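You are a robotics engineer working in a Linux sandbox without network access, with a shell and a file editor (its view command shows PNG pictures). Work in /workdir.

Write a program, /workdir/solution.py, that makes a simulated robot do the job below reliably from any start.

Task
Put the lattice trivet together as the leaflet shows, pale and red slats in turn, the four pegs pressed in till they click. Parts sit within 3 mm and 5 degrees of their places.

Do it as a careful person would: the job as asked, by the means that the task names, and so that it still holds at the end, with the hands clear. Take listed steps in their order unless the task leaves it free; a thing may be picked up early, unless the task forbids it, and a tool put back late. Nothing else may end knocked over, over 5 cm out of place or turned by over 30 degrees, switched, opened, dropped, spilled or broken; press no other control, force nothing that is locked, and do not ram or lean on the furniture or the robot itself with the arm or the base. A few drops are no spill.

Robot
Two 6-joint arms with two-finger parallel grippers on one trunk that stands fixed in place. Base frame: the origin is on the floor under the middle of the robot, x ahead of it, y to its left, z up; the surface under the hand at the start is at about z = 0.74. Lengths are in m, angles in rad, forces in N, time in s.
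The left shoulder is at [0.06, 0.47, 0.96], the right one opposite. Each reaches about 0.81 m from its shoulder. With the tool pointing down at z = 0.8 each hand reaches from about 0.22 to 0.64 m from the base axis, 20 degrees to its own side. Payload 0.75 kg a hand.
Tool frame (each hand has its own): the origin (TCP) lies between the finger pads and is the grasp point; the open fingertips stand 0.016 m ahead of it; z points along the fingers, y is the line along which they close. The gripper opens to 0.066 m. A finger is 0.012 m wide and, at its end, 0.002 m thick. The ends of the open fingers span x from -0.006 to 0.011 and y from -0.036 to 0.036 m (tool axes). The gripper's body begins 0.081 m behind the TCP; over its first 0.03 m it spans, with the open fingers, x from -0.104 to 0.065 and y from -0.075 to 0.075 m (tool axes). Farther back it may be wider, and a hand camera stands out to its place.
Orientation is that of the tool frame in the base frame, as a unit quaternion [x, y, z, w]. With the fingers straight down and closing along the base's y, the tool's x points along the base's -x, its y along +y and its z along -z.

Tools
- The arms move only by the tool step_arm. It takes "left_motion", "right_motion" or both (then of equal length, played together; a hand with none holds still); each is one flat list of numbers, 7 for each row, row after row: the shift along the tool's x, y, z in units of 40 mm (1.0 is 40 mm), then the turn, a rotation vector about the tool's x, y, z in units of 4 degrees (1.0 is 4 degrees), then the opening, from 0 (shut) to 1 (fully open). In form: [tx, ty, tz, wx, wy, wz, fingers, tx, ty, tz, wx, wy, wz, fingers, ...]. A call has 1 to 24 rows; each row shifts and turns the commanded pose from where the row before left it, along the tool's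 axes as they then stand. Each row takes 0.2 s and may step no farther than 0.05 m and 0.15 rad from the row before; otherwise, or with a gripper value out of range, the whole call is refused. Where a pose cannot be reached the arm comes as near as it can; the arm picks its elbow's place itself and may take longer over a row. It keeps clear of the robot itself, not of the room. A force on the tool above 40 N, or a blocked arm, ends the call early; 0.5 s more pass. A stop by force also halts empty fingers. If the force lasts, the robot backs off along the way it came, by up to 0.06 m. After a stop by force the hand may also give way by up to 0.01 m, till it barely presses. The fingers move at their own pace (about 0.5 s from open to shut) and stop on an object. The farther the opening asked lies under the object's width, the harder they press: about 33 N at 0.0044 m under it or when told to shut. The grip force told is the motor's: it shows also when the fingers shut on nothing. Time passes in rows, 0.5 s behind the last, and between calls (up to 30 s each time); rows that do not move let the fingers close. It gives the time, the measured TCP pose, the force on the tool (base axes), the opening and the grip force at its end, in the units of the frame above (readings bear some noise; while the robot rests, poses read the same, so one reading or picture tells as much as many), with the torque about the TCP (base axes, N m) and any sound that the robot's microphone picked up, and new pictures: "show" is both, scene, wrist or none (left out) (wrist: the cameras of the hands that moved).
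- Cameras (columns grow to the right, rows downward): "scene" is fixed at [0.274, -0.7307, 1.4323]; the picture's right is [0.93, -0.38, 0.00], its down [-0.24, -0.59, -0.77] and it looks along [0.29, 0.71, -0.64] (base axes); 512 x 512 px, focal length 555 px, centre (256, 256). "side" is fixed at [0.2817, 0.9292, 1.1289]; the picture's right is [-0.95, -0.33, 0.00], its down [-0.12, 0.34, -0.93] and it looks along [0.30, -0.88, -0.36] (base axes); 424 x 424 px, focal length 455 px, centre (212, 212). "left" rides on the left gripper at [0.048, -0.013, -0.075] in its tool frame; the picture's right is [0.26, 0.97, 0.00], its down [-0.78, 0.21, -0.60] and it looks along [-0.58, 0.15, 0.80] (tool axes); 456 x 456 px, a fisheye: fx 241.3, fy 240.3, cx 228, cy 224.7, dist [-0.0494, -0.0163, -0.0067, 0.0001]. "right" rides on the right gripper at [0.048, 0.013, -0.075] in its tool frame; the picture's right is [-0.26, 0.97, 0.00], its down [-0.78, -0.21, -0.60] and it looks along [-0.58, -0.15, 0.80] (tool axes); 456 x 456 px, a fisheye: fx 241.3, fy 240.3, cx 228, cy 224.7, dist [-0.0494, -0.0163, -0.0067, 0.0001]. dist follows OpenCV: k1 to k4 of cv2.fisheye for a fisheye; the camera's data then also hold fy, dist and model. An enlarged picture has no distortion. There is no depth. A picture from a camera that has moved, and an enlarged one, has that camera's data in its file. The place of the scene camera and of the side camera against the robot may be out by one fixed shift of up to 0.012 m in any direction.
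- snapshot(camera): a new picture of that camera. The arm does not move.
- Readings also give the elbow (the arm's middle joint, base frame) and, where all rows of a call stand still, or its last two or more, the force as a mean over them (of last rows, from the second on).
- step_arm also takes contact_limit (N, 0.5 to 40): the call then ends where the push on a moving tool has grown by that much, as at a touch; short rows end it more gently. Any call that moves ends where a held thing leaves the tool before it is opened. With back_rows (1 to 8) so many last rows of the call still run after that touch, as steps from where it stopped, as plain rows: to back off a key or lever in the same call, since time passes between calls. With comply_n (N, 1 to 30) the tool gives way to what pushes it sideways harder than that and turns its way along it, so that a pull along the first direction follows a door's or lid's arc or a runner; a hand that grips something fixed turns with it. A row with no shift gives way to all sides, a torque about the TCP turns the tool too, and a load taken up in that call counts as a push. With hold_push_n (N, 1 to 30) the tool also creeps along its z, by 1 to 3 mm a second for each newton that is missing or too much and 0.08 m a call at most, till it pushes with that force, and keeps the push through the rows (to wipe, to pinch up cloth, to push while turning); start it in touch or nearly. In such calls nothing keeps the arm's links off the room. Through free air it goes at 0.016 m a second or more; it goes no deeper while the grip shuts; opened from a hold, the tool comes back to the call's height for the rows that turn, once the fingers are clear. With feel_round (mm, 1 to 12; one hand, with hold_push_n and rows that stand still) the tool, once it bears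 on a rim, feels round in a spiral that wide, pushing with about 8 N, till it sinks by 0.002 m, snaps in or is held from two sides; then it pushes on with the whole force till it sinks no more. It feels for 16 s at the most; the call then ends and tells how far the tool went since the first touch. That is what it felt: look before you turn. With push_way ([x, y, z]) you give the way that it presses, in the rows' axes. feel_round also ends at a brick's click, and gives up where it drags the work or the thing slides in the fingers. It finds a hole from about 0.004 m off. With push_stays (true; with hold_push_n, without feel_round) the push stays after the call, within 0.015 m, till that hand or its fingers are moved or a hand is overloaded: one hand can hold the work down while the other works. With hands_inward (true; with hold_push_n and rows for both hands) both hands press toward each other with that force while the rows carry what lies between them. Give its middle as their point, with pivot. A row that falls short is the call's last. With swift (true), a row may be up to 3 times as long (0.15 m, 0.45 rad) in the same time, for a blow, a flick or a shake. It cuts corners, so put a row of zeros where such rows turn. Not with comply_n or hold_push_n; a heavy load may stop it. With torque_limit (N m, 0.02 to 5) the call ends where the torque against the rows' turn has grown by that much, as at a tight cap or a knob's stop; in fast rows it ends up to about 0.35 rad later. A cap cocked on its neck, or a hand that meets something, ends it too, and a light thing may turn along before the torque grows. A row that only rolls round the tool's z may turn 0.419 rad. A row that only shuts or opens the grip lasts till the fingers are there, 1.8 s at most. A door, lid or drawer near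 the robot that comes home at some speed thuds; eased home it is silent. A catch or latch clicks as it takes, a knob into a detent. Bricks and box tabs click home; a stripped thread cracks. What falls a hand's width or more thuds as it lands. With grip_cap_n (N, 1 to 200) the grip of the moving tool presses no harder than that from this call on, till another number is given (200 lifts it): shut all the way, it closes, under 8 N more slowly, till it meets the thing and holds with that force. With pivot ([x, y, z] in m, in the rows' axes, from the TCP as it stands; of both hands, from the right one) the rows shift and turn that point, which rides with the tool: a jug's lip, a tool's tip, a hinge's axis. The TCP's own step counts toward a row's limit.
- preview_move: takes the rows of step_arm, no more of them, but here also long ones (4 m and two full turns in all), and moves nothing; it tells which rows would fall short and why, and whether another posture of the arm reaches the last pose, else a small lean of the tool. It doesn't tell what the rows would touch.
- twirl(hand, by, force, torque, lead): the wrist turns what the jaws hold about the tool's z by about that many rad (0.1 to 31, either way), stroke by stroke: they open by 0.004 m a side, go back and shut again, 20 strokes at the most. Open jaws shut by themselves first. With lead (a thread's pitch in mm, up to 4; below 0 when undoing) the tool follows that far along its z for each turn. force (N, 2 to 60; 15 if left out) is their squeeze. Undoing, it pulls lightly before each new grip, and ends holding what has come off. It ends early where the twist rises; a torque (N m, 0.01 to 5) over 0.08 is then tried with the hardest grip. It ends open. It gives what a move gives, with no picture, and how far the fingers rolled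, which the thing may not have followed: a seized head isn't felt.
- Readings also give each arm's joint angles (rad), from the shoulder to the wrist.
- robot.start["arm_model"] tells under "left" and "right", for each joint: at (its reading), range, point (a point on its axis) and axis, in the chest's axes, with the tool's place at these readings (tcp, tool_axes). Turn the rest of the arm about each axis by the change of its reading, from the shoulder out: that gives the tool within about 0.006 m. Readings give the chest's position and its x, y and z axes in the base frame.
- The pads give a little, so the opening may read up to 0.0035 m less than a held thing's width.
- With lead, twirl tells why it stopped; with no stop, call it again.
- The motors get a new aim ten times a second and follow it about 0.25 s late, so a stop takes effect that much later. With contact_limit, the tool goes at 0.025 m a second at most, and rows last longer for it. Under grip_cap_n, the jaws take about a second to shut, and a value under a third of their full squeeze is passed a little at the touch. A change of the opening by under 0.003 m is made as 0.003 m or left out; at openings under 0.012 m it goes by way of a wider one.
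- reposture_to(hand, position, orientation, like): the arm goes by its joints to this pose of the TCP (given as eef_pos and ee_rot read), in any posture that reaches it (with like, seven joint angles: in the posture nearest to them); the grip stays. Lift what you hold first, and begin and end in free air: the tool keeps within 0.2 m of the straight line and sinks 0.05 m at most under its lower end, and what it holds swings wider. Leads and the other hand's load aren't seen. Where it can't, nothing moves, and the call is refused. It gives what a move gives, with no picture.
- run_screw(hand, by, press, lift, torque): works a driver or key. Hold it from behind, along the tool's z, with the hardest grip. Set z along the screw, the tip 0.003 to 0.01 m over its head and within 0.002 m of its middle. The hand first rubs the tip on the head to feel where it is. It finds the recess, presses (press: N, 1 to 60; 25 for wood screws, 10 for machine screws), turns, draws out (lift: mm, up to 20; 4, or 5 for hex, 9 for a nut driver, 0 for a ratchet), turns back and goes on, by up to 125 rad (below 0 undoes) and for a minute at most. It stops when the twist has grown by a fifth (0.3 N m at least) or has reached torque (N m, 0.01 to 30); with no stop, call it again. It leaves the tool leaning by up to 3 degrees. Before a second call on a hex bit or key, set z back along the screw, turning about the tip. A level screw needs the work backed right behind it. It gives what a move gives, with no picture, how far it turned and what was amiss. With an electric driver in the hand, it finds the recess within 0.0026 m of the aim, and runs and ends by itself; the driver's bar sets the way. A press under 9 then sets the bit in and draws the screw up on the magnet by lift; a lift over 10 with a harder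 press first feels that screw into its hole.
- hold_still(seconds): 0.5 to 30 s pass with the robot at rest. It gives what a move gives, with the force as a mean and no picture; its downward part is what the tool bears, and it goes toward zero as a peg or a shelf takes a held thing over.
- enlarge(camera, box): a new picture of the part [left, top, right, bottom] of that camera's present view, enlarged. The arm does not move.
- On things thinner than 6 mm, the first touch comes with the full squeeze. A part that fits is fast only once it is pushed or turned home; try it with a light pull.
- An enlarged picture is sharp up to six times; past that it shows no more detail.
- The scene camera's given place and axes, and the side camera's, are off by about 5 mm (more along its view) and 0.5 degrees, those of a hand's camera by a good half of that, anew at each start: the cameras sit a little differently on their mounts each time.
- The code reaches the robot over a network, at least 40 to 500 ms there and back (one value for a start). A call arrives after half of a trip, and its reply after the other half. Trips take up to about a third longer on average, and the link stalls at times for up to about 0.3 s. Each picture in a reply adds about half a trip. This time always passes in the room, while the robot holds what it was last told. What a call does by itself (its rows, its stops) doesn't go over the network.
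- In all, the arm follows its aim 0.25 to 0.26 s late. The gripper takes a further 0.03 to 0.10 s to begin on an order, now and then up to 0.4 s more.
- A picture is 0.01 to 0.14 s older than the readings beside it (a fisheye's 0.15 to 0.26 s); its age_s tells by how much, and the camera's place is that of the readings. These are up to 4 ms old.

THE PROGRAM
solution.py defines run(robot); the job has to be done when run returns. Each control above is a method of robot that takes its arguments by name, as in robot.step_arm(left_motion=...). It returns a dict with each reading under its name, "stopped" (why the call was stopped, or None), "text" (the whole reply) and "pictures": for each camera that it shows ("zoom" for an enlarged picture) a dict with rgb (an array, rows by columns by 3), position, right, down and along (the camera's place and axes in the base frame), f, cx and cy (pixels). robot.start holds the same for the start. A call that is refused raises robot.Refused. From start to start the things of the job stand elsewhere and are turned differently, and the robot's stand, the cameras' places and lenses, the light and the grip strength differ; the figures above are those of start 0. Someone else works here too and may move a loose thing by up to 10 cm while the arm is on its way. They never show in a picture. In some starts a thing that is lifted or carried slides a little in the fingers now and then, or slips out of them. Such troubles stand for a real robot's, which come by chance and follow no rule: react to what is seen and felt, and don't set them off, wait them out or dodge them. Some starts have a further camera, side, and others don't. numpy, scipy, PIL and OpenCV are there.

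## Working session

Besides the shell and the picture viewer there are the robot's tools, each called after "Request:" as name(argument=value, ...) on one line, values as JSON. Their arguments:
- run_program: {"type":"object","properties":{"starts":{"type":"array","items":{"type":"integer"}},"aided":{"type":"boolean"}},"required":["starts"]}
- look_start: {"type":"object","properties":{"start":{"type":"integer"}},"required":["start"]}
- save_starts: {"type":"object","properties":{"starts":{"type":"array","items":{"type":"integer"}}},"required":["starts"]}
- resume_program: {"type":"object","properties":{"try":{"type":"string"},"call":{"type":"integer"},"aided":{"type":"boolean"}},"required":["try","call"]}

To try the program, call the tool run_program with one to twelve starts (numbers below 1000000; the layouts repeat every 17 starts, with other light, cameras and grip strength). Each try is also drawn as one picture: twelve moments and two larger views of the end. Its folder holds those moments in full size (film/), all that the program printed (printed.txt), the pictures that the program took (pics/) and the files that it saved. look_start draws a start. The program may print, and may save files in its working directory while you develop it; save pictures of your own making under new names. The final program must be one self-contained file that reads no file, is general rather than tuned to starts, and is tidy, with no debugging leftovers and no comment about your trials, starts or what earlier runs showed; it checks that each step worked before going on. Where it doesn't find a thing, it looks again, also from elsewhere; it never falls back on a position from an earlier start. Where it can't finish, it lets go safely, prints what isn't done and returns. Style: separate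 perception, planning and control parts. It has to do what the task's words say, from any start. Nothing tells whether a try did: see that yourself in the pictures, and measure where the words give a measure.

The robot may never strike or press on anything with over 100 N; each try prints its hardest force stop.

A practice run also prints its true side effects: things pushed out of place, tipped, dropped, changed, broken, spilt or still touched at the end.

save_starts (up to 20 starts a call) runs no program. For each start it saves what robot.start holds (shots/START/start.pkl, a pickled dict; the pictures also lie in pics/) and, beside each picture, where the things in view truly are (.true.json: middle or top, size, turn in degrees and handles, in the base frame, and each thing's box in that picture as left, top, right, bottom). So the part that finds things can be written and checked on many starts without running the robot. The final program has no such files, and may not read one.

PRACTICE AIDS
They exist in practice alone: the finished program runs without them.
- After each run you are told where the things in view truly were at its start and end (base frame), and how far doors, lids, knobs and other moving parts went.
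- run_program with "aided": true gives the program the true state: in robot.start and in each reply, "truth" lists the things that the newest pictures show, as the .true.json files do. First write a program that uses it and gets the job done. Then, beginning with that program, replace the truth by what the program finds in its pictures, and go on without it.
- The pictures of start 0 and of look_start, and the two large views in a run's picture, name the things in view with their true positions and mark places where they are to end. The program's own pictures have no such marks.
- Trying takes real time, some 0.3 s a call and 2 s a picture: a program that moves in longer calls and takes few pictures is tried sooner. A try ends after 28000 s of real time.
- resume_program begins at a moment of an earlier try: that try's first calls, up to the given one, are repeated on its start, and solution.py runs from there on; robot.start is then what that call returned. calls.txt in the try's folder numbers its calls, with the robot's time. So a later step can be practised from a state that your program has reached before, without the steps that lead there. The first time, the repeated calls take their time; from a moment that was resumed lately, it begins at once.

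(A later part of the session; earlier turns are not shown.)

```bash
cd /workdir; cat src/p2x_find.py src/p3_calib.py
```

```text
# =============================================================================
# Perception: what else stands on the table
# =============================================================================

BOARD = block("board", 0.33, 0.24, BOARD_THICKNESS)
HOLDER = block("peg holder", 0.220, 0.026, 0.028, (-0.09, -0.03, 0.03, 0.09))
HOLDER_OFFSET = 0.098
LEAFLET = Shape("leaflet", "grey", [[[0, -0.22, 0], [0.12, 0.22, 0.30]]])
LEAFLET_LEAN = 27 * DEG


def disc(diameter):
    return cv2.getStructuringElement(cv2.MORPH_ELLIPSE, (int(diameter / MAP_CELL) | 1,) * 2)


def blobs(mask, narrowest):
    """The outlines, in cells, of those patches of a mask that are this wide."""
    mask = cv2.morphologyEx(np.uint8(mask), cv2.MORPH_OPEN, disc(narrowest))
    return cv2.findContours(mask, cv2.RETR_EXTERNAL, cv2.CHAIN_APPROX_NONE)[0]


def square(middle, half):
    return middle + half * box_points([[-1, -1, 0], [1, 1, 0]], 0.5)


def footprints(things, margin=0.0):
    """The cells of the map that things cover, or come this near to."""
    mask = np.zeros(MAP_SHAPE, np.uint8)
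    for thing in things:
        cells = (thing.points[:, 1::-1] - MAP_CORNER[::-1]) / MAP_CELL
        cv2.fillConvexPoly(mask, cv2.convexHull(np.round(cells).astype(np.int32)), 1)
    return cv2.dilate(mask, disc(2 * margin)) > 0


def best_views(pictures, points, count=3):
    """The pictures that show points most fully and from nearest by."""
    merits = [picture.shows(points).mean() ** 2 / norm(picture.pose[:3, 3] - points.mean(0)) ** 2 for picture in pictures]
    return [pictures[i] for i in np.argsort(merits)[::-1][:count] if merits[i] > 0.2 * max(merits)]


def find_table(colours, holds):
    """The cells of the map that belong to the table."""
    bare = (np.ptp(colours, axis=2) < 0.16) & (colours.mean(2) > -0.8) & (holds > 0)
    outline = cv2.convexHull(max(blobs(bare, 0.02), key=cv2.contourArea))
    return cv2.fillConvexPoly(np.zeros(MAP_SHAPE, np.uint8), outline, 1) > 0


def find_cloths(colours, holds):
    """Wide patches of strong colour, as low heaps."""
    vivid = np.uint8((colours[..., 0] - colours[..., 1:].min(2) > 0.28) & (holds > 0))
    cloths = []
    for outline in blobs(cv2.morphologyEx(vivid, cv2.MORPH_CLOSE, disc(0.03)), 0.036):
        if cv2.contourArea(outline) * MAP_CELL ** 2 > 0.006:
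            spots = MAP_CORNER + outline[:, 0, ::-1] * MAP_CELL
            strips = np.array_split(spots[np.argsort(spots[:, 0])], 6)
            boxes = [[[*strip.min(0) + [0, 0.01], 0], [*strip.max(0) - [0, 0.01], 0.03]] for strip in strips]
            cloths.append(Thing(Shape("cloth", "cloth", boxes), shift(TABLE * Z)))
    return cloths


def find_leaflet(colours, holds, boards):
    """The leaflet beyond the boards, from the white band along its foot."""
    middle = np.mean([board.position for board in boards], 0)
    beyond = (map_points(TABLE)[..., 0] > middle[0] + 0.13) & (np.abs(map_points(TABLE)[..., 1] - middle[1]) < 0.235)
    cue, yaws = np.clip(cue_of(colours, "grey"), 0, 0.25), np.arange(84, 97, 2) * DEG
    return [Thing(LEAFLET, flat_pose(x, y, TABLE, yaw - np.pi / 2) @ shift(-0.02 * X) @ spin(Y, LEAFLET_LEAN))
            for x, y, yaw in find_outline(cue, holds * beyond, [(0, 0.21, 0.015)], 0.02, yaws, 0.0, 1, 0.1)]


def find_boards(colours, holds):
    cue, yaws = np.clip(cue_of(colours, "wood"), -0.03, 0.12), np.arange(-12, 12.5) * DEG
    return [Thing(BOARD, flat_pose(x, y, TABLE, yaw))
            for x, y, yaw in find_outline(cue, holds, [(0, *BOARD.size[:2] / 2)], 0.008, yaws, 0.02, 2, 0.2)]


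def find_holder(pictures, boards):
    """The peg holder along the outer side of one of the boards, which is set true by it."""
    x, y, yaw = combinations(np.arange(-16, 17) * 0.002, np.arange(-4, 5) * 0.002, np.arange(-2, 3) * 0.015)
    fits = []
    for board in boards:
        place = shift([0, np.sign(board.position[1]) * HOLDER_OFFSET, BOARD_THICKNESS])
        guess = Thing(HOLDER, board.pose @ place)
        views, spread = best_views(pictures, guess.points), (1e-4, 1e-4, 0.02, 0.003, 0.003, 1e-5)
        fits += [(fit_edges(views, Thing(HOLDER, start), 2, spread, by_material=False), board, place)
                 for start in likely_poses(views[0], guess, guess.pose @ flat_pose(x, y, 0, yaw), 3)]
    holder, board, place = max(fits, key=lambda fit: fit[0].match)
    board.pose = holder.pose @ inverse(place)
    return holder


def find_fixtures(pictures):
    """The table's cells, and what stands on it apart from the trivet's parts."""
    colours, holds = from_above(pictures, TABLE + 0.008)
    boards = find_boards(colours, holds)
    if len(boards) < 2:
        raise Trouble("the boards with the parts are not in sight")
    beside = holds * (ground(map_points(TABLE), boards) == TABLE)
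    others = [find_holder(pictures, boards)] + find_leaflet(colours, holds, boards) + find_cloths(colours, beside)
    return find_table(colours, holds), boards + others


# =============================================================================
# Perception: the loose parts
# =============================================================================

# The least and the greatest redness, yellowness and brightness of each part against the table.
TINTS = {RUNNER: [(-0.2, -0.4, -3), (0.27, 0.3, -0.25)], END_BAR: [(-0.3, -0.5, -1), (0.25, 0.0, 0.7)],
         PALE_SLAT: [(-0.4, -0.18, -0.2), (0.04, 0.16, 2)], RED_SLAT: [(0.28, -0.4, -3), (2, 0.4, 0.2)],
         PEG: [(-0.2, 0.2, -3), (0.4, 2, 2)]}


def colours_at(picture, points):
    return sample(picture.log, picture.pixels(points))[picture.shows(points)]


def table_colour(pictures, frame):
    """The log colour that a camera gives the lit table around the frame."""
    ring = apply(frame.pose, box_points([[-0.17, -0.11, -0.025], [0.17, 0.11, -0.025]], 0.01))
    ring = ring[box_distance(apply(inverse(frame.pose), ring), FRAME.bounds) > 0.015]
    colours = np.vstack([colours_at(picture, ring) for picture in pictures])
    return np.median(colours[colours[:, 1] >= np.median(colours[:, 1])], 0)


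def has_its_colour(pictures, part):
    core = apply(part.pose, np.outer(np.linspace(-0.4, 0.4, 9) * part.shape.size[0], X))
    colours = np.vstack([colours_at(picture, core) - picture.arm.table_colour for picture in pictures])
    red, green, blue = np.median(colours, 0) if len(colours) else np.zeros(3)
    tint = np.array([red - green, green - blue, (red + green + blue) / 3])
    return box_distance(tint, np.array(TINTS[part.shape])) < 0


def laid_down(shape, where, face, supports):
    """How a bar comes to rest at a level place when it is rolled by so many quarter turns."""
    along = np.linspace(-0.49, 0.49, 24) * shape.size[0]
    height, width = shape.size[2 - face % 2], shape.size[1 + face % 2]
    heights = ground(apply(where, along[:, None, None] * X + np.outer([-0.2, 0.2], width * Y)), supports).max(1)
    near, far = combinations(np.arange(12), np.arange(12, 24))
    slopes = (heights[far] - heights[near]) / (along[far] - along[near])
    middles = heights[near] - slopes * along[near]
    best = np.argmax(middles - 1e-5 * np.abs(slopes))
    return (flat_pose(*where[:2, 3], middles[best], yaw_of(where)) @ spin(Y, -np.arctan(slopes[best]))
            @ shift(height / 2 * Z) @ spin(X, face * np.pi / 2))


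def peg_laid_down(spot, heading, supports):
    """How a peg lies with its head at a spot and its shaft pointing back from a heading."""
    where = flat_pose(*spot[:2], 0, heading)
    head, tip = ground(apply(where, np.outer([-0.003, -0.029], X)), supports)
    tilt = PEG_LYING + np.clip((tip - head) / 0.027, -0.6, 0.6)
    return shift((head + 0.009 * np.sin(tilt) + PEG.HEAD / 2 * np.abs(np.cos(tilt))) * Z) @ where @ spin(Y, tilt)


def fit_loose(pictures, guess, around):
    """Fits a part whose rest is only roughly known."""
    tilt, yaw = (0.1, 0.2) if guess.shape is PEG else (0.03, 0.06)
    part = fit_edges(pictures, guess, 5, (tilt, tilt, yaw, 0.006, 0.006, 0.003), around)
    part.score *= has_its_colour(pictures, part) and plainness(pictures, part, around)
    return part


def peg_at(pictures, spot, supports, around):
    """The peg whose head lies near a spot, whichever way it points."""
    height = ground(spot[None], supports)[0]
    rests = [peg_laid_down(spot, heading, supports) for heading in np.arange(24) * 15 * DEG]
    rests.append(flat_pose(*spot[:2], height + PEG.HEAD / 2, 0) @ spin(Y, np.pi * (height < TABLE + 0.03)))
    views = best_views(pictures, square(rests[-1][:3, 3], 0.02))
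    slips = flat_pose(*combinations(*[np.arange(-4, 5) * 0.002] * 2), 0, 0)
    starts = sorted((best_pose(views, Thing(PEG, rest), slips @ rest, around) for rest in rests), key=lambda start: -start[0])
    fits = [fit_loose(views, Thing(PEG, start), around) for _, start in starts[:4]]
    for fit, (_, start) in zip(fits, starts):
        fit.score *= np.exp(-(max(abs(fit.position[2] - start[2, 3]) - 0.004, 0) / 0.006) ** 2)
    return max(fits, key=lambda fit: merit(fit) * fit.evidence)


def find_pegs(pictures, cue, holds, supports, around, count):
    cue, spots = np.clip(cue, 0, 0.8), []
    for outline, yaws in (([(0, 0.008, 0.008)], [0]), ([(0, 0.006, 0.009), (-0.018, 0.012, 0.004)], np.arange(24) * 15 * DEG)):
        for x, y, _ in find_outline(cue, holds, outline, 0.006, yaws, 0.12, count + 3, 0.012):
            if all(norm(spot - (x, y, 0)) > 0.005 for spot in spots):
                spots.append(np.array([x, y, 0]))
    return [peg_at(pictures, spot, supports, around) for spot in spots]


def find_bars(shape, pictures, cue, holds, supports, around, count):
    half_sizes = (shape.size[0] / 2, 0.013 if shape is END_BAR else 0.008)
    yaws = np.linspace(0, np.pi, int(300 * half_sizes[0]), endpoint=False)
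    along, across, twist = combinations(np.arange(-8, 9) * 0.002, np.arange(-5, 6) * 0.002, np.arange(-3, 4) * 0.003)
    slips = flat_pose(along, across, 0, twist / half_sizes[0])
    found = []
    for x, y, yaw in find_outline(np.clip(cue, -0.15, 0.4), holds, [(0, *half_sizes)], 0.012, yaws, 0.03, count + 3, 0.016):
        fits = []
        for face in range(2 if shape is END_BAR else 4):
            level = flat_pose(x, y, 0, yaw)
            guess = Thing(shape, laid_down(shape, level, face, supports))
            views = best_views(pictures, guess.points)
            fits += [fit_loose(views, Thing(shape, start), around) for start in
                     likely_poses(views[0], guess, level @ slips @ inverse(level) @ guess.pose, 2, around)]
        found += sorted(fits, key=merit)[-1:]
    return found


def merit(part):
    return part.score * part.match


def overlaps(part, other):
    """Whether two finds take up much the same room."""
    inside = box_distance(apply(inverse(other.pose), part.points), other.shape.bounds) < 0.003
    return inside.mean() > 0.3


def find_parts(pictures, scene, shapes, region=True):
    """The parts of these shapes that are missing from the scene, as far as they show in a region of the map."""
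    around, points = scene.things(), map_points(TABLE)
    clutter = [thing for thing in around if thing.shape is LEAFLET or thing.shape.material == "cloth"]
    supports = [thing for thing in around if thing not in clutter + scene.loose]
    boards = np.float32(ground(points, [thing for thing in supports if thing.shape is BOARD]))
    heights = np.maximum(ground(points, supports), cv2.blur(cv2.dilate(boards, disc(0.06)), (25, 25)))
    colours, holds = from_above(pictures, heights + 0.010)
    holds *= ~footprints(clutter, 0.012) & region
    found = []
    for shape in shapes:
        count = scene.missing(shape)
        cue, free = cue_of(colours, shape.material), holds * ~footprints(scene.loose + found, 0.003)
        finder = find_pegs if shape is PEG else functools.partial(find_bars, shape)
        parts = finder(pictures, cue, free, supports, around + found, count) if count else []
        for part in sorted(parts, key=merit, reverse=True):
            apart = not any(overlaps(part, other) for other in found + scene.parts())
            if count and apart and merit(part) > (0.27 if shape is PEG else 0.42):
                found.append(part)
                count -= 1
    return found


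# =============================================================================
# Perception: calibrating the arms
# =============================================================================

def locate_camera(arm, pictures):
    """The camera's pose in the tool frame, from the open fingertips in its pictures."""
    blend = Picture(arm, dict(pictures[0].data, rgb=np.median([picture.rgb for picture in pictures], 0)))
    blend.usable[:] = 1
    camera = arm.mount[:3, 3]
    guess = Thing(Fingertips(arm.gap, camera), arm.tool @ shift(camera))
    tips = fit_edges([blend], guess, 9, (0.004,) * 6)
    return shift(camera) @ inverse(tips.pose) @ blend.pose if tips.score > 0.6 else arm.mount


class Sighting:
    """The frame as one picture showed it, while it stood at its stay'th place."""

    JOINT_DOUBT = 0.001

    def __init__(self, picture, frame, stay):
        self.arm, self.joints, self.stay = picture.arm, picture.joints, stay
        self.in_camera = inverse(picture.pose) @ frame.pose
        tools = self.arm.kinematics.tool(self.joints + self.JOINT_DOUBT * np.eye(6))
        swings = twist_of(inverse(frame.pose) @ tools @ self.arm.mount @ self.in_camera)
        covariance = 2 * np.linalg.inv(frame.information + np.eye(6)) + swings.T @ swings + 2e-8 * np.eye(6)
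        self.weight = np.linalg.cholesky(np.linalg.inv(covariance)).T

    @property
    def pose(self):
        return self.arm.kinematics.tool(self.joints) @ self.arm.mount @ self.in_camera


def solve_calibration(arms, sightings, stays):
    """The arms' corrected kinematics, the frame's last place, and how far each sighting can be trusted."""
    doubt = np.array([15, 8, 8, 50, 30, 30, 4, 5, 4, 4, 2, 1.5, 4, 4, 4, 1, 1, 1.5]) * 1e-3
    stay_of = np.unique(stays, return_inverse=True)[1]
    arm_of = np.array([arms.index(sighting.arm) for sighting in sightings])
    joints, in_camera, weights = [np.array([getattr(sighting, name) for sighting in sightings])
                                  for name in ("joints", "in_camera", "weight")]

    def unpack(values):
        models = [Kinematics(arm.side, part * doubt) for arm, part in zip(arms, values[:36].reshape(2, 18))]
        x, y, yaw = values[36:].reshape(-1, 3).T
        return models, flat_pose(x, y, TABLE + FRAME_HEIGHT, yaw)

    def misfits(values):
        models, places = unpack(values)
        cameras = np.zeros((len(sightings), 4, 4))
        for i, arm in enumerate(arms):
            cameras[arm_of == i] = models[i].tool(joints[arm_of == i]) @ arm.mount
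        return (weights @ twist_of(inverse(places[stay_of]) @ cameras @ in_camera)[..., None])[..., 0]

    def residuals(values, trust):
        return np.r_[(misfits(values) * trust[:, None]).ravel(), values[:36]]

    lasts = {stay: sighting.pose for stay, sighting in zip(stay_of, sightings)}
    values = np.r_[np.zeros(36), np.ravel([[*where[:2, 3], yaw_of(where)] for where in lasts.values()])]
    trust = np.ones(len(sightings))
    for limit in (30, 10, 5, 4):
        values = least_squares(residuals, values, args=(trust,), loss="soft_l1", f_scale=2, x_scale="jac",
                               max_nfev=8).x
        trust = 1 / (1 + (norm(misfits(values)) / limit) ** 4)
    models, places = unpack(values)
    return models, places[-1], 1 / (1 + (norm(misfits(values)) / 7) ** 4)


def calibrate(arms, sightings):
    """Corrects the arms' kinematics, allowing for one unseen move of the frame; gives its place and the trust."""
    stays = np.array([sighting.stay for sighting in sightings])
    solution = solve_calibration(arms, sightings, stays)
    if (solution[2][stays == stays[-1]] < 0.5).sum() > 1:
        splits = [stays + (np.arange(len(stays)) >= at) for at in np.flatnonzero(stays == stays[-1])[1:]]
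        other, split = max(((solve_calibration(arms, sightings, split), split) for split in splits),
                           key=lambda option: option[0][2].sum())
        if other[2].sum() > solution[2].sum() + 1.3:
            solution = other
            for sighting, stay in zip(sightings, split):
                sighting.stay = stay
    for arm, model in zip(arms, solution[0]):
        arm.kinematics = model
    return solution[1:]
```

```bash
cd /workdir; cat src/p4_plan.py
```

```text
# =============================================================================
# Planning: clearance, routes and views
# =============================================================================

EASY_STRETCH, FULL_STRETCH = 0.555, 0.594
DOWN = spin(Y, np.pi)


@functools.lru_cache(None)
def hand_at(millimetres):
    return Hand(millimetres * MM)


def hand_for(gap):
    return hand_at(round(gap / MM))


def clearance(points, things, margins=0.0, enough=0.02, floor=TABLE):
    """How far each set of points stays from the table and the things, up to enough."""
    flat = points.reshape(-1, 3)
    gaps = flat[:, 2] - floor
    extents = [thing.extent + np.array([[-1], [1]]) * (enough + np.max(margins)) for thing in things]
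    low = np.flatnonzero(flat[:, 2] < max((extent[1, 2] for extent in extents), default=0))
    x, y, z = np.ascontiguousarray(flat[low].T)
    for thing, ((x0, y0, _), (x1, y1, z1)) in zip(things, extents):
        near = low[(z < z1) & (x > x0) & (x < x1) & (y > y0) & (y < y1)]
        local = apply(inverse(thing.pose), flat[near])
        for box in thing.shape.boxes if len(near) else ():
            gaps[near] = np.minimum(gaps[near], box_distance(local, box))
    return np.minimum((gaps.reshape(points.shape[:-1]) - margins).min(-1), enough)


def hand_clearance(tools, gap, things, **options):
    hand = hand_for(gap)
    return clearance(apply(tools, hand.points), things, hand.margins, **options)


def strain(arm, tools):
    """How hard it is for the arm to take up tool poses; infinite where it can't."""
    costs = np.full(tools.shape[:-2], np.inf)
    able = arm.kinematics.reaches(tools, FULL_STRETCH)
    joints = arm.kinematics.joints(tools[able])
    room = np.minimum(joints - JOINT_LOW, JOINT_HIGH - joints).min(-1)
    stretch = (arm.kinematics.stretch(tools[able]) - EASY_STRETCH) / (FULL_STRETCH - EASY_STRETCH)
    costs[able] = 2 * np.maximum(stretch, 0) ** 2 + 4 * np.maximum(0.25 - room, 0) + 0.1 * np.abs(joints[:, 3])
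    return costs


def plan_route(arm, goal, things):
    """Joint postures that lead to a goal with the hand and its load clear of the things."""
    start, best = arm.joints, (-np.inf, None)
    for lift in (0, 0.1, 0.2, 0.35, 0.5):
        raised = np.array([0, -lift, 0, 0, 0, 0])
        path = np.array([start, start + raised, goal + raised, goal])
        tools = arm.kinematics.tool(np.vstack([np.linspace(a, b, n) for a, b, n in zip(path, path[1:], (5, 40, 5))]))
        room = hand_clearance(tools, arm.gap, things)
        if arm.load:
            room = np.minimum(room, clearance(apply(tools @ arm.load.pose, arm.load.shape.points), things))
        spare = (room - min(0.018, room[0] - MM, room[-1] - MM)).min()
        best = max(best, (spare, path[1:] if lift else path[-1:]), key=lambda option: option[0])
        if spare >= 0:
            break
    if best[0] < -0.01:
        raise Trouble("no free way for the arm")
    return best[1]


def plan_view(arm, points, things, distance, side=Z, screens=()):
    """Joints from which the hand camera sees the points past the screens, as nearly as it can from one side."""
    centre = points.mean(0)
    yaw, lean, heading, aim = combinations(np.arange(18) * 20, (0, 15, 30, 45), np.arange(8) * 45, (5, 20, 35))
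    turns = spin(Z, heading * DEG) @ spin(Y, lean * DEG) @ spin(Z, yaw * DEG) @ DOWN
    tools = shift(centre) @ turns @ shift(-arm.mount[:3, 3] - distance * turn(np.outer(-aim * DEG, Y)) @ Z)
    costs = strain(arm, tools)
    tools, costs = tools[costs < 2], costs[costs < 2]
    cameras, joints = tools @ arm.mount, arm.kinematics.joints(tools)
    free = arm.lens.open_pixels(arm.mount, FULL_OPENING, 6).astype(np.uint8)
    if len(tools):
        hidden = 1 - sample(free, arm.lens.project(apply(inverse(cameras), points)), cv2.INTER_NEAREST).mean(1)
        askew = np.arccos(np.clip(unit(cameras[:, :3, 3] - centre) @ side, -1, 1))
        for screen in screens:
            back, grown = inverse(screen.pose), screen.shape.boxes + np.array([[-0.004], [0.004]])
            hidden += first_hit(apply(back, centre[None])[0], apply(back, cameras[:, :3, 3]), grown) < 1
        costs = 0.3 * costs + 4 * hidden + askew + 0.03 * np.abs(joints - arm.joints).sum(1)
    for batch in np.array_split(np.argsort(costs), 10):
        clear = batch[hand_clearance(tools[batch], FULL_OPENING, things) >= 0.02]
        if len(clear):
            return joints[clear[0]]
    return None


def view_side(bearing, slant):
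    """The direction from what is looked at to the camera."""
    return turn(bearing * Z) @ turn(slant * Y) @ Z


def rest_posture(arm):
    sign = arm.kinematics.sign
    return arm.kinematics.joints(flat_pose(0.34, -sign * 0.54, 1.0, -sign * 0.25) @ DOWN)


# =============================================================================
# Planning: grasps
# =============================================================================

LENGTHWISE_COST = 3.0


class Grasps:
    """Tool poses in a shape's frame, the widths between the pads, and how poor each grasp is."""

    def __init__(self, poses, widths, costs):
        self.poses, self.widths, self.costs = poses, np.broadcast_to(widths, costs.shape), costs


def pinch(lean, behind):
    """The tool pointing down at a lean, with the origin this far behind its fingertips."""
    return spin(Y, lean) @ DOWN @ shift(np.multiply.outer(behind, Z) - FINGERTIP)


def pinch_top(offset, top, depth, lean):
    """The tool leaning along x, with its lowest corner this deep under the top."""
    height = top - depth + 0.006 * np.cos(lean) + FINGERTIP_HALF_WIDTH * np.abs(np.sin(lean))
    return flat_pose(offset, 0, height, 0) @ pinch(lean, 0.006)


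@functools.lru_cache(None)
def grasps_of(shape):
    if shape is PEG:
        lean, behind, on_shaft = combinations(np.arange(-180, 180, 6) * DEG, np.array([3, 5, 7]) * MM, (0, 1))
        poses = flat_pose(0, 0, -0.020 * on_shaft, 0) @ pinch(lean, behind)
        sound = (on_shaft == 0) | (np.abs(lean) > 55 * DEG)
        costs = 150 * (0.007 - behind) + 0.3 * on_shaft
        way, lean = combinations((-1, 1), np.arange(-54, 55, 12) * DEG)
        lengthwise = shift(-0.013 * Z) @ spin(Y, -PEG_LYING) @ spin(Z, way * np.pi / 2) @ pinch(lean, 0 * lean)
        return Grasps(np.vstack([poses[sound], lengthwise]),
                      np.r_[np.where(on_shaft, 0.008, 0.018)[sound], np.full(len(lean), PEG.size[2])],
                      np.r_[costs[sound], np.full(len(lean), LENGTHWISE_COST)])
    face, lean, offset = combinations(np.arange(2 if shape is END_BAR else 4), np.arange(-48, 49, 6) * DEG, shape.teeth)
    height, width = shape.size[2 - face % 2], shape.size[1 + face % 2]
    poses = spin(X, face * np.pi / 2) @ pinch_top(offset, height / 2, np.minimum(height - 0.0025, 0.013), lean)
    return Grasps(poses, width, 1.2 * lean ** 2 + 5 * (offset / shape.size[0]) ** 2)


def grasp_costs(arm, tools, widths, things, play):
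    """The cost of tool poses at which the fingers stand this far open on each side."""
    costs = np.where(tools[..., 2, 2] < -0.45, strain(arm, tools), np.inf)
    for width in np.unique(widths):
        able = np.isfinite(costs) & (widths == width)
        room = hand_clearance(tools[able], width + 2 * play, things, enough=0.005)
        costs[able] += np.where(room > 0.001, 100 * (0.005 - room), np.inf)
    return costs


# =============================================================================
# Planning: from where a part lies to its place
# =============================================================================

PICK_PLAY, RELEASE_PLAY, HANDOVER_PLAY = 0.003, 0.002, 0.006
HANDOVER_COST, SET_DOWN_COST = 2.5, 9.0
MEETING_SPOT = np.array([0.36, 0, 0.89])


def release_place(scene, step):
    """Where the hand lets go of a step's part: pegs are pressed the last of their way."""
    shape, place = STEPS[step]
    return scene.frame.pose @ shift(0.009 * Z * (shape is PEG)) @ place


def fitting_options(arm, scene, steps, poses, widths):
    """For each step and way round: the part's pose, and the cost of each grasp there."""
    places = np.array([release_place(scene, step) @ STEPS[step][0].symmetries for step in steps])
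    return places, grasp_costs(arm, places[:, :, None] @ poses, widths, scene.things(), RELEASE_PLAY)


def fitting_costs(arms, scene, steps):
    """For each arm, the cost of fitting the part of one of these steps with each grasp."""
    grasps = grasps_of(STEPS[steps[0]][0])
    return {arm: fitting_options(arm, scene, steps, grasps.poses, grasps.widths)[1].min((0, 1)) for arm in arms}


def plan_fitting(arm, scene, steps):
    """The cost, the step and the pose for the part in the hand."""
    places, costs = fitting_options(arm, scene, steps, inverse(arm.load.pose)[None], arm.gap)
    best = np.unravel_index(np.argmin(costs), costs.shape)[:2]
    return costs.min(), steps[best[0]], places[best]


# How a part is worked into its seat: its pitch, and stages of offsets in mm along it, across it and up.
SLAT_ENTRY = (0, [[(0, 0, 20), (0, 0, 17), (1, 1, 15), (-1, -1, 13), (1, -1, 11), (-1, 1, 9)],
                  [(1, 1, 7), (-1, -1, 5), (1, -1, 3.5), (0, 0, 2)]])
ENTRIES = {
    RUNNER: (2.2 * DEG, [[(2.5, 0, 29), (2.5, 0, 25), (2.5, 1.5, 23.5), (2.5, -1.5, 21.5), (2.5, 0, 20), (-3, 0, 18),
                          (-3, 0, 15)], [(-3, 1.5, 13.5), (-3, -1.5, 11.5), (-1, 0, 10)]]),
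    PALE_SLAT: SLAT_ENTRY,
    RED_SLAT: SLAT_ENTRY,
    END_BAR: (0, [[(0, 0, 4), (0, 0, 2)]]),
}


def plan_entry(arm, place, upright, sway):
    """Stages of tool poses that work the load into a place; upright is that place with its z up."""
    pitch, stages = ENTRIES[arm.load.shape]
    basis = upright @ spin(Z, np.pi * ((inverse(upright) @ shift(arm.kinematics.shoulder))[0, 3] > 0))
    tool = spin(Y, -pitch) @ inverse(basis) @ place @ inverse(arm.load.pose)
    return [basis @ shift(np.multiply(stage, [sway, sway, 1]) * MM) @ tool for stage in stages + [[(0, 0, 0)]]]


def plan_upright(tool, peg, tips):
    """Tool poses that stand a peg, now at a pose in the tool at another, upright with its tip at these spots."""
    tilt = np.cross(peg[:3, 2], Z)
    return shift(tips) @ pose(turn(tilt * (norm(tilt) > 1.5 * DEG))) @ shift(-tip_of(peg)) @ tool


def plan_press(arms, scene, step):
    """The arm, and the pose in the frame's frame, in which its shut fingertips lie on a seated peg."""
    heading, lean, roll = combinations(np.arange(24) * 15 * DEG, np.arange(0, 56, 5) * DEG, np.arange(12) * 30 * DEG)
    top = STEPS[step][1] @ shift(PEG.bounds[1, 2] * Z)
    presses = top @ spin(Z, heading) @ spin(Y, lean) @ DOWN @ spin(Z, roll) @ shift(-FINGERTIP)
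    tips = apply(presses, finger_corners(0, FINGERTIP[2:]).reshape(-1, 3))
    presses = shift(np.outer(top[2, 3] - tips[..., 2].min(1), Z)) @ presses
    things = [thing for thing in scene.things() if norm(thing.position - (scene.frame.pose @ top)[:3, 3]) > 0.02]
    options = []
    for arm in arms:
        tools = scene.frame.pose @ presses
        costs = strain(arm, tools) + 2 * lean ** 2 + 0.02 * np.abs(arm.kinematics.joints(tools) - arm.joints).sum(1)
        best = np.argsort(costs)[:600]
        clear = np.minimum(*[hand_clearance(shift(rise * Z) @ tools[best], gap, things)
                             for rise, gap in ((0, 0), (0.04, FULL_OPENING))]) > 0.004
        options += [(costs[i], arm, presses[i]) for i in best[clear][:1] if np.isfinite(costs[i])]
    if not options:
        raise Trouble("no way to press the peg")
    return min(options, key=lambda option: option[0])[1:]


def meeting_tools(arm):
    """Poses in which an arm can hold a part out to the other one."""
    heading, lean, roll = combinations(np.arange(-60, 61, 20), np.arange(15, 91, 15), np.arange(18) * 20)
    turns = spin(Z, (heading + 90 * arm.kinematics.sign) * DEG) @ spin(Y, -lean * DEG) @ DOWN @ spin(Z, roll * DEG)
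    tools = np.vstack([shift(MEETING_SPOT + rise * Z) @ turns for rise in (-0.03, 0.04)])
    costs = strain(arm, tools) + 3 * (tools[:, 2, 3] - MEETING_SPOT[2])
    return tools[costs < 0.6], costs[costs < 0.6]


def plan_handover(giver, taker, load, width, scene, onward, twice=True):
    """The cost from here on, the giver's pose, and the taker's grasp and its width."""
    shape, grasps = load.shape, grasps_of(load.shape)
    takes = (shape.symmetries[::1 + (shape is PEG), None] @ grasps.poses).reshape(-1, 4, 4)
    kinds = np.arange(len(takes)) % len(grasps.poses)
    later = np.minimum(onward[taker], onward[giver].min() + HANDOVER_COST if twice else np.inf)
    costs = (grasps.costs + later)[kinds]
    costs[((load.pose @ takes)[:, 2, 2] > 0.3) | (np.maximum(width, grasps.widths[kinds]) > 0.03)] = np.inf
    for gap in np.unique(grasps.widths):
        able = np.isfinite(costs) & (grasps.widths[kinds] == gap)
        room = hand_clearance(load.pose @ takes[able], gap + 2 * HANDOVER_PLAY, [Thing(hand_for(width + 0.01), pose())],
                              enough=0.012, floor=-np.inf)
        costs[able] += np.where(room > 0.003, 60 * (0.012 - room), np.inf)
    best = np.argsort(costs)[:min(150, np.isfinite(costs).sum())]
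    gives, efforts = meeting_tools(giver)
    things = scene.things()
    clear = np.minimum(hand_clearance(gives, width, things), clearance(apply(gives @ load.pose, shape.points), things))
    gives, efforts = gives[clear > 0.018], efforts[clear > 0.018]
    tools = (gives @ load.pose)[:, None] @ takes[best]
    facing = taker.kinematics.sign * tools[..., 1, 2] > 0.25
    totals = np.where(facing, costs[best] + efforts[:, None], np.inf)
    totals[facing] += np.maximum(strain(taker, tools[facing]), strain(taker, tools[facing] @ shift(-0.06 * Z)))
    for _ in range(min(8, totals.size)):
        give, take = np.unravel_index(np.argmin(totals), totals.shape)
        cost, kind = totals[give, take], kinds[best[take]]
        if not np.isfinite(cost):
            break
        if hand_clearance(tools[give, take][None], FULL_OPENING, things)[0] < 0.015:
            totals[give, take] = np.inf
            continue
        if later[kind] < onward[taker][kind]:
            held = Thing(shape, inverse(takes[best[take]]))
            cost += plan_handover(taker, giver, held, grasps.widths[kind], scene, onward, False)[0] - later[kind]
        if np.isfinite(cost):
            return cost + HANDOVER_COST, gives[give], takes[best[take]], grasps.widths[kind]
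        totals[:, kinds[best] == kind] = np.inf
    return np.inf, None, None, None


class Pick:
    """An arm's grasp of a part. The part squares up to the hold as the fingers shut from their span."""

    def __init__(self, arm, part, kind, approach, span, cost):
        grasps = grasps_of(part.shape)
        self.arm, self.part, self.kind, self.approach, self.span, self.cost = arm, part, kind, approach, span, cost
        self.load, self.width = Thing(part.shape, inverse(grasps.poses[kind])), grasps.widths[kind]

    @property
    def tool(self):
        return self.part.pose @ self.approach


def picks_of(arm, part, things):
    """The best way to take a part with each of its grasps; askew ones are for parts far away."""
    shape, grasps = part.shape, grasps_of(part.shape)
    sunk = ground(part.points, [thing for thing in things if thing.shape is BOARD]) - part.points[:, 2]
    where = shift(sunk[sunk < 0.005].max(initial=0) * Z) @ part.pose
    slants = [(roll, 0) for roll in ((0,) if shape is PEG else (0, -8, 8, -16, 16, -24, 24))]
    if norm((part.position - arm.kinematics.shoulder)[:2]) > EASY_STRETCH:
        slants += [(0, skew) for skew in (-14, 14, -28, 28, -40, 40)]
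    picks = {}
    for roll, skew in np.array(slants) * DEG:
        squared = where @ spin(X, roll) @ shape.symmetries[:, None] @ grasps.poses
        pads = shift((squared @ shift(FINGERTIP - 0.005 * Z))[..., :3, 3])
        swing = pads @ spin(Z, skew) @ inverse(pads)
        tools = swing @ squared
        spans = np.minimum(grasps.widths / np.cos(skew) + 0.025 * np.abs(np.tan(skew)), FULL_OPENING - 2 * PICK_PLAY)
        costs = grasp_costs(arm, tools, spans, things, PICK_PLAY) + grasps.costs
        costs += 12 * abs(roll) + 4 * abs(skew) + 4 * tools[..., 2, 1] ** 2
        if skew:
            reach = np.abs(grasps.poses[:, :3] @ np.r_[FINGERTIP, 1])[:, 0] + grasps.widths / 2 * np.abs(np.tan(skew))
            costs[:, grasps.widths > 0.03 if shape is PEG else reach > shape.size[0] / 2 - 0.007] = np.inf
        able = np.isfinite(costs)
        if skew and able.any():
            swept = apply(swing[able] @ where, shape.points)
            costs[able] += 2 * (clearance(swept, [thing for thing in things if thing.shape is not BOARD], floor=0) < 0.002)
        for kind in np.flatnonzero(able.any(0)):
            way = np.argmin(costs[:, kind])
            if kind not in picks or costs[way, kind] < picks[kind].cost:
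                picks[kind] = Pick(arm, part, kind, inverse(where) @ tools[way, kind], spans[kind], costs[way, kind])
    return list(picks.values())


def plan_pick(arms, scene, steps, failed):
    """The pick that leads best to one of these steps: directly, by the other hand or by setting down; or None."""
    shape, onward = STEPS[steps[0]][0], fitting_costs(arms, scene, steps)
    picks = [pick for arm in arms for part in scene.loose if part.shape is shape
             for pick in picks_of(arm, part, scene.things(without=part))]
    if not picks:
        return None
    for pick, tool in itertools.product(picks, failed):
        miss = twist_of(inverse(tool) @ pick.tool)
        pick.cost += 2 * (norm(miss[3:]) < 0.02 and norm(miss[:3]) < 0.3)
    totals = {pick: pick.cost + min(onward[pick.arm][pick.kind], SET_DOWN_COST) for pick in picks}
    tried = set()
    for pick in sorted(picks, key=lambda pick: pick.cost):
        hold = inverse(pick.load.pose)
        family = (pick.arm, pick.width, tuple(np.round(hold[:3, 2] * 1.5)), round(hold[0, 3] / 0.03))
        if pick.cost + HANDOVER_COST + 0.3 < min(totals.values()) and family not in tried and len(tried) < 8:
            tried.add(family)
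            taker = arms[pick.arm is arms[0]]
            later = plan_handover(pick.arm, taker, pick.load, pick.width, scene, onward)[0]
            totals[pick] = min(totals[pick], pick.cost + later)
    return min(totals, key=totals.get)


def plan_set_down(arm, scene):
    """A tool pose that lays the load on a free and level spot in easy reach."""
    shape, sign = arm.load.shape, arm.kinematics.sign
    rests = spin(Y, PEG_LYING) @ shape.symmetries if shape is PEG else spin(X, np.arange(4) * np.pi / 2)
    tool = min(rests @ inverse(arm.load.pose), key=lambda tool: tool[2, 2] + abs(tool[2, 1]))
    if tool[2, 2] > -0.6 or abs(tool[2, 1]) > 0.3:
        tool = DOWN @ shift(-arm.load.position)
    points = apply(tool @ arm.load.pose, shape.points)
    x, y, yaw = combinations(np.arange(0.24, 0.61, 0.02), -sign * np.arange(0, 0.5, 0.02), np.arange(24) * 15 * DEG)
    under = apply(flat_pose(x, y, 0, yaw), box_points([points.min(0) * [1, 1, 0], points.max(0) * [1, 1, 0]], 0.02))
    room = room_at(room_map(scene.table, [thing for thing in scene.things() if thing.shape is not BOARD]), as_complex(under))
    heights = ground(under, scene.fixtures)
    free = (room.min(1) > 0.012) & (np.ptp(heights, axis=1) < MM)
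    lowest = min(points[:, 2].min() - 0.0015, hand_clearance(tool[None], arm.gap + 0.008, [], floor=0)[0] - 0.0015)
    tools = flat_pose(x, y, heights[:, 0] - lowest, yaw)[free] @ tool
    away = as_complex(tools[:, :3, 3] - arm.kinematics.shoulder)
    costs = grasp_costs(arm, tools, arm.gap, scene.things(), 0) + 15 * np.maximum(0.07 - room[free].min(1), 0)
    costs += 3 * np.abs(np.abs(away) - 0.42) + 0.5 * np.abs(np.sin(yaw[free] - np.angle(away)))
    if not np.isfinite(costs).any():
        raise Trouble(f"no room to set the {shape.name} down")
    return tools[np.argmin(costs)]


# =============================================================================
# Planning: dragging the frame into both arms' reach
# =============================================================================
# Places on the table are complex numbers here, headings complex numbers of length one.

STROKE_STEP, STROKE_COST = 0.012, 0.6
FRICTION_RADIUS = 0.13
WALL_GRIPS = np.array([complex(x, y) for x in np.linspace(-0.1, 0.1, 7) for y in (-0.080, 0.080)])


def as_complex(points):
    return points[..., 0] + 1j * points[..., 1]


def lean_strain(arm, spots, axes, leans):
    """A quick guess of the cost to work at spots with the hand leaning along axes."""
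    home = as_complex(arm.kinematics.shoulder) - spots
    along = np.abs(home if axes is None else (home * axes.conj()).real)
    costs = []
    for lean in np.array(leans) * DEG:
        back, drop = HAND * np.sin(lean), HAND * (1 - np.cos(lean))
        stretch = np.sqrt(np.abs(home) ** 2 - 2 * back * along + back ** 2 + drop ** 2)
        over = np.maximum(stretch - EASY_STRETCH, 0) / (FULL_STRETCH - EASY_STRETCH)
        costs.append(2 * over * np.minimum(over, 1) + 1.2 * lean ** 2)
    return np.min(costs, 0)


def awkwardness(arms, spots, headings, steps):
    """How hard these steps are with the frame at these spots and headings."""
    total = 0
    for shape, place in steps:
        axes, leans = (None, (0, 25, 42)) if shape is PEG else (headings * as_complex(place[:3, 0]), (6, 20, 34))
        places = spots + headings * as_complex(place[:3, 3])
        costs = [lean_strain(arm, places, axes, leans) for arm in arms]
        by_hand = {"runner": (0, 1.5), "end bar": (0, 0), "peg": (0, 0)}.get(shape.name, (1.5, 0))
        total = total + np.minimum(costs[0] + by_hand[0], costs[1] + by_hand[1])
        total = total + 15 * np.maximum(TRUNK.extent[1, 0] + 0.075 - places.real, 0) * (shape is PEG)
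    return total


def room_map(table, things):
    """How far each cell of the map lies from the things and the table's edge."""
    return cv2.distanceTransform(np.uint8(table & ~footprints(things)), cv2.DIST_L2, 5) * MAP_CELL


def room_at(room, spots):
    cells = (spots - complex(*MAP_CORNER)) / MAP_CELL + (0.5 + 0.5j)
    return room[np.clip(cells.real.astype(int), 0, MAP_SHAPE[0] - 1), np.clip(cells.imag.astype(int), 0, MAP_SHAPE[1] - 1)]


def strokes_from(arms, spot, heading, room):
    """Every straight pull at the frame's wall that is free: its grip, its way and its effort."""
    outline = np.unique(as_complex(box_points(FRAME.bounds, 0.02)))
    outline = outline[(np.abs(outline.real) > 0.144) | (np.abs(outline.imag) > 0.084)]
    least = min(0.008, room_at(room, spot + heading * outline).min())
    grips, pulls = combinations(WALL_GRIPS, STROKE_STEP * np.exp(1j * np.arange(24) * 15 * DEG))
    headings = np.full((len(grips), 1), heading)
    for _ in range(16):
        swing = ((headings[:, -1] * grips).conj() * pulls).imag / (FRICTION_RADIUS ** 2 + np.abs(grips) ** 2)
        headings = np.c_[headings, headings[:, -1] * np.exp(1j * swing)]
    hands = (spot + heading * grips)[:, None] + np.outer(pulls, np.arange(17))
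    spots = hands - headings * grips[:, None]
    efforts = np.min([np.maximum.accumulate(lean_strain(arm, hands, headings, (0, 15, 30)), 1) for arm in arms], 0)
    gaps = room_at(room, spots[..., None] + headings[..., None] * outline).min(-1)
    free = np.logical_and.accumulate((gaps >= least) & (efforts < 1.6), 1)
    stroke, length = np.nonzero(free[:, 2:])
    length += 2
    efforts = 0.3 * efforts[stroke, length] + 40 * np.maximum(0.02 - gaps[stroke, length], 0) ** 1.2
    ways = [(grips[i], spots[i, :n + 1], headings[i, :n + 1]) for i, n in zip(stroke, length)]
    return ways, spots[stroke, length], headings[stroke, length], efforts


def plan_drags(arms, place, steps, room):
    """Series of up to three strokes with what they cost, best first; one is to leave the frame be."""
    spot, heading = as_complex(place[:3, 3]), as_complex(place[:3, 0])
    plans = [(awkwardness(arms, np.array([spot]), np.array([heading]), steps)[0], [])]
    beam = [(0, [], spot, heading)]
    for _ in range(3):
        grown = {}
        for spent, strokes, spot, heading in beam:
            ways, spots, headings, efforts = strokes_from(arms, spot, heading, room)
            costs = spent + STROKE_COST + efforts + awkwardness(arms, spots, headings, steps)
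            for i in np.argsort(costs)[:400]:
                cell = (np.round(spots[i] / 0.02), round(np.angle(headings[i] ** 2) / (16 * DEG)))
                if costs[i] < grown.get(cell, [np.inf])[0]:
                    grown[cell] = (costs[i], spent + STROKE_COST + efforts[i], strokes + [ways[i]], spots[i], headings[i])
        best = sorted(grown.values(), key=lambda entry: entry[0])[:24]
        plans += [(entry[0], entry[2]) for entry in best]
        beam = [entry[1:] for entry in best]
    return sorted(plans, key=lambda plan: plan[0])


def stroke_places(stroke):
    _, spots, headings = stroke
    return flat_pose(spots.real, spots.imag, TABLE + FRAME_HEIGHT, np.angle(headings))


def plan_stroke(arms, stroke, scene):
    """The arm and its tool poses for a stroke, or None."""
    places, grip = stroke_places(stroke), stroke[0]
    flips, leans = combinations((0, np.pi), np.arange(-36, 37, 6) * DEG)
    grasps = flat_pose(grip.real, grip.imag, 0, flips) @ pinch_top(0, 0, 0.015, leans)
    tools = places @ grasps[:, None]
    options = []
    for arm in arms:
        costs = grasp_costs(arm, tools, 0.010, scene.things(without=scene.frame, fitted=False), 0.003).max(1)
        costs += grasp_costs(arm, tools[:, 0], 0.010, scene.things(), 0.003) + leans ** 2
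        costs[np.ptp(arm.kinematics.joints(tools), axis=1).max(1) > 2.5] = np.inf
        options.append((costs.min(), arm, tools[np.argmin(costs)]))
    cost, arm, tools = min(options, key=lambda option: option[0])
    return (arm, tools) if np.isfinite(cost) else None
```

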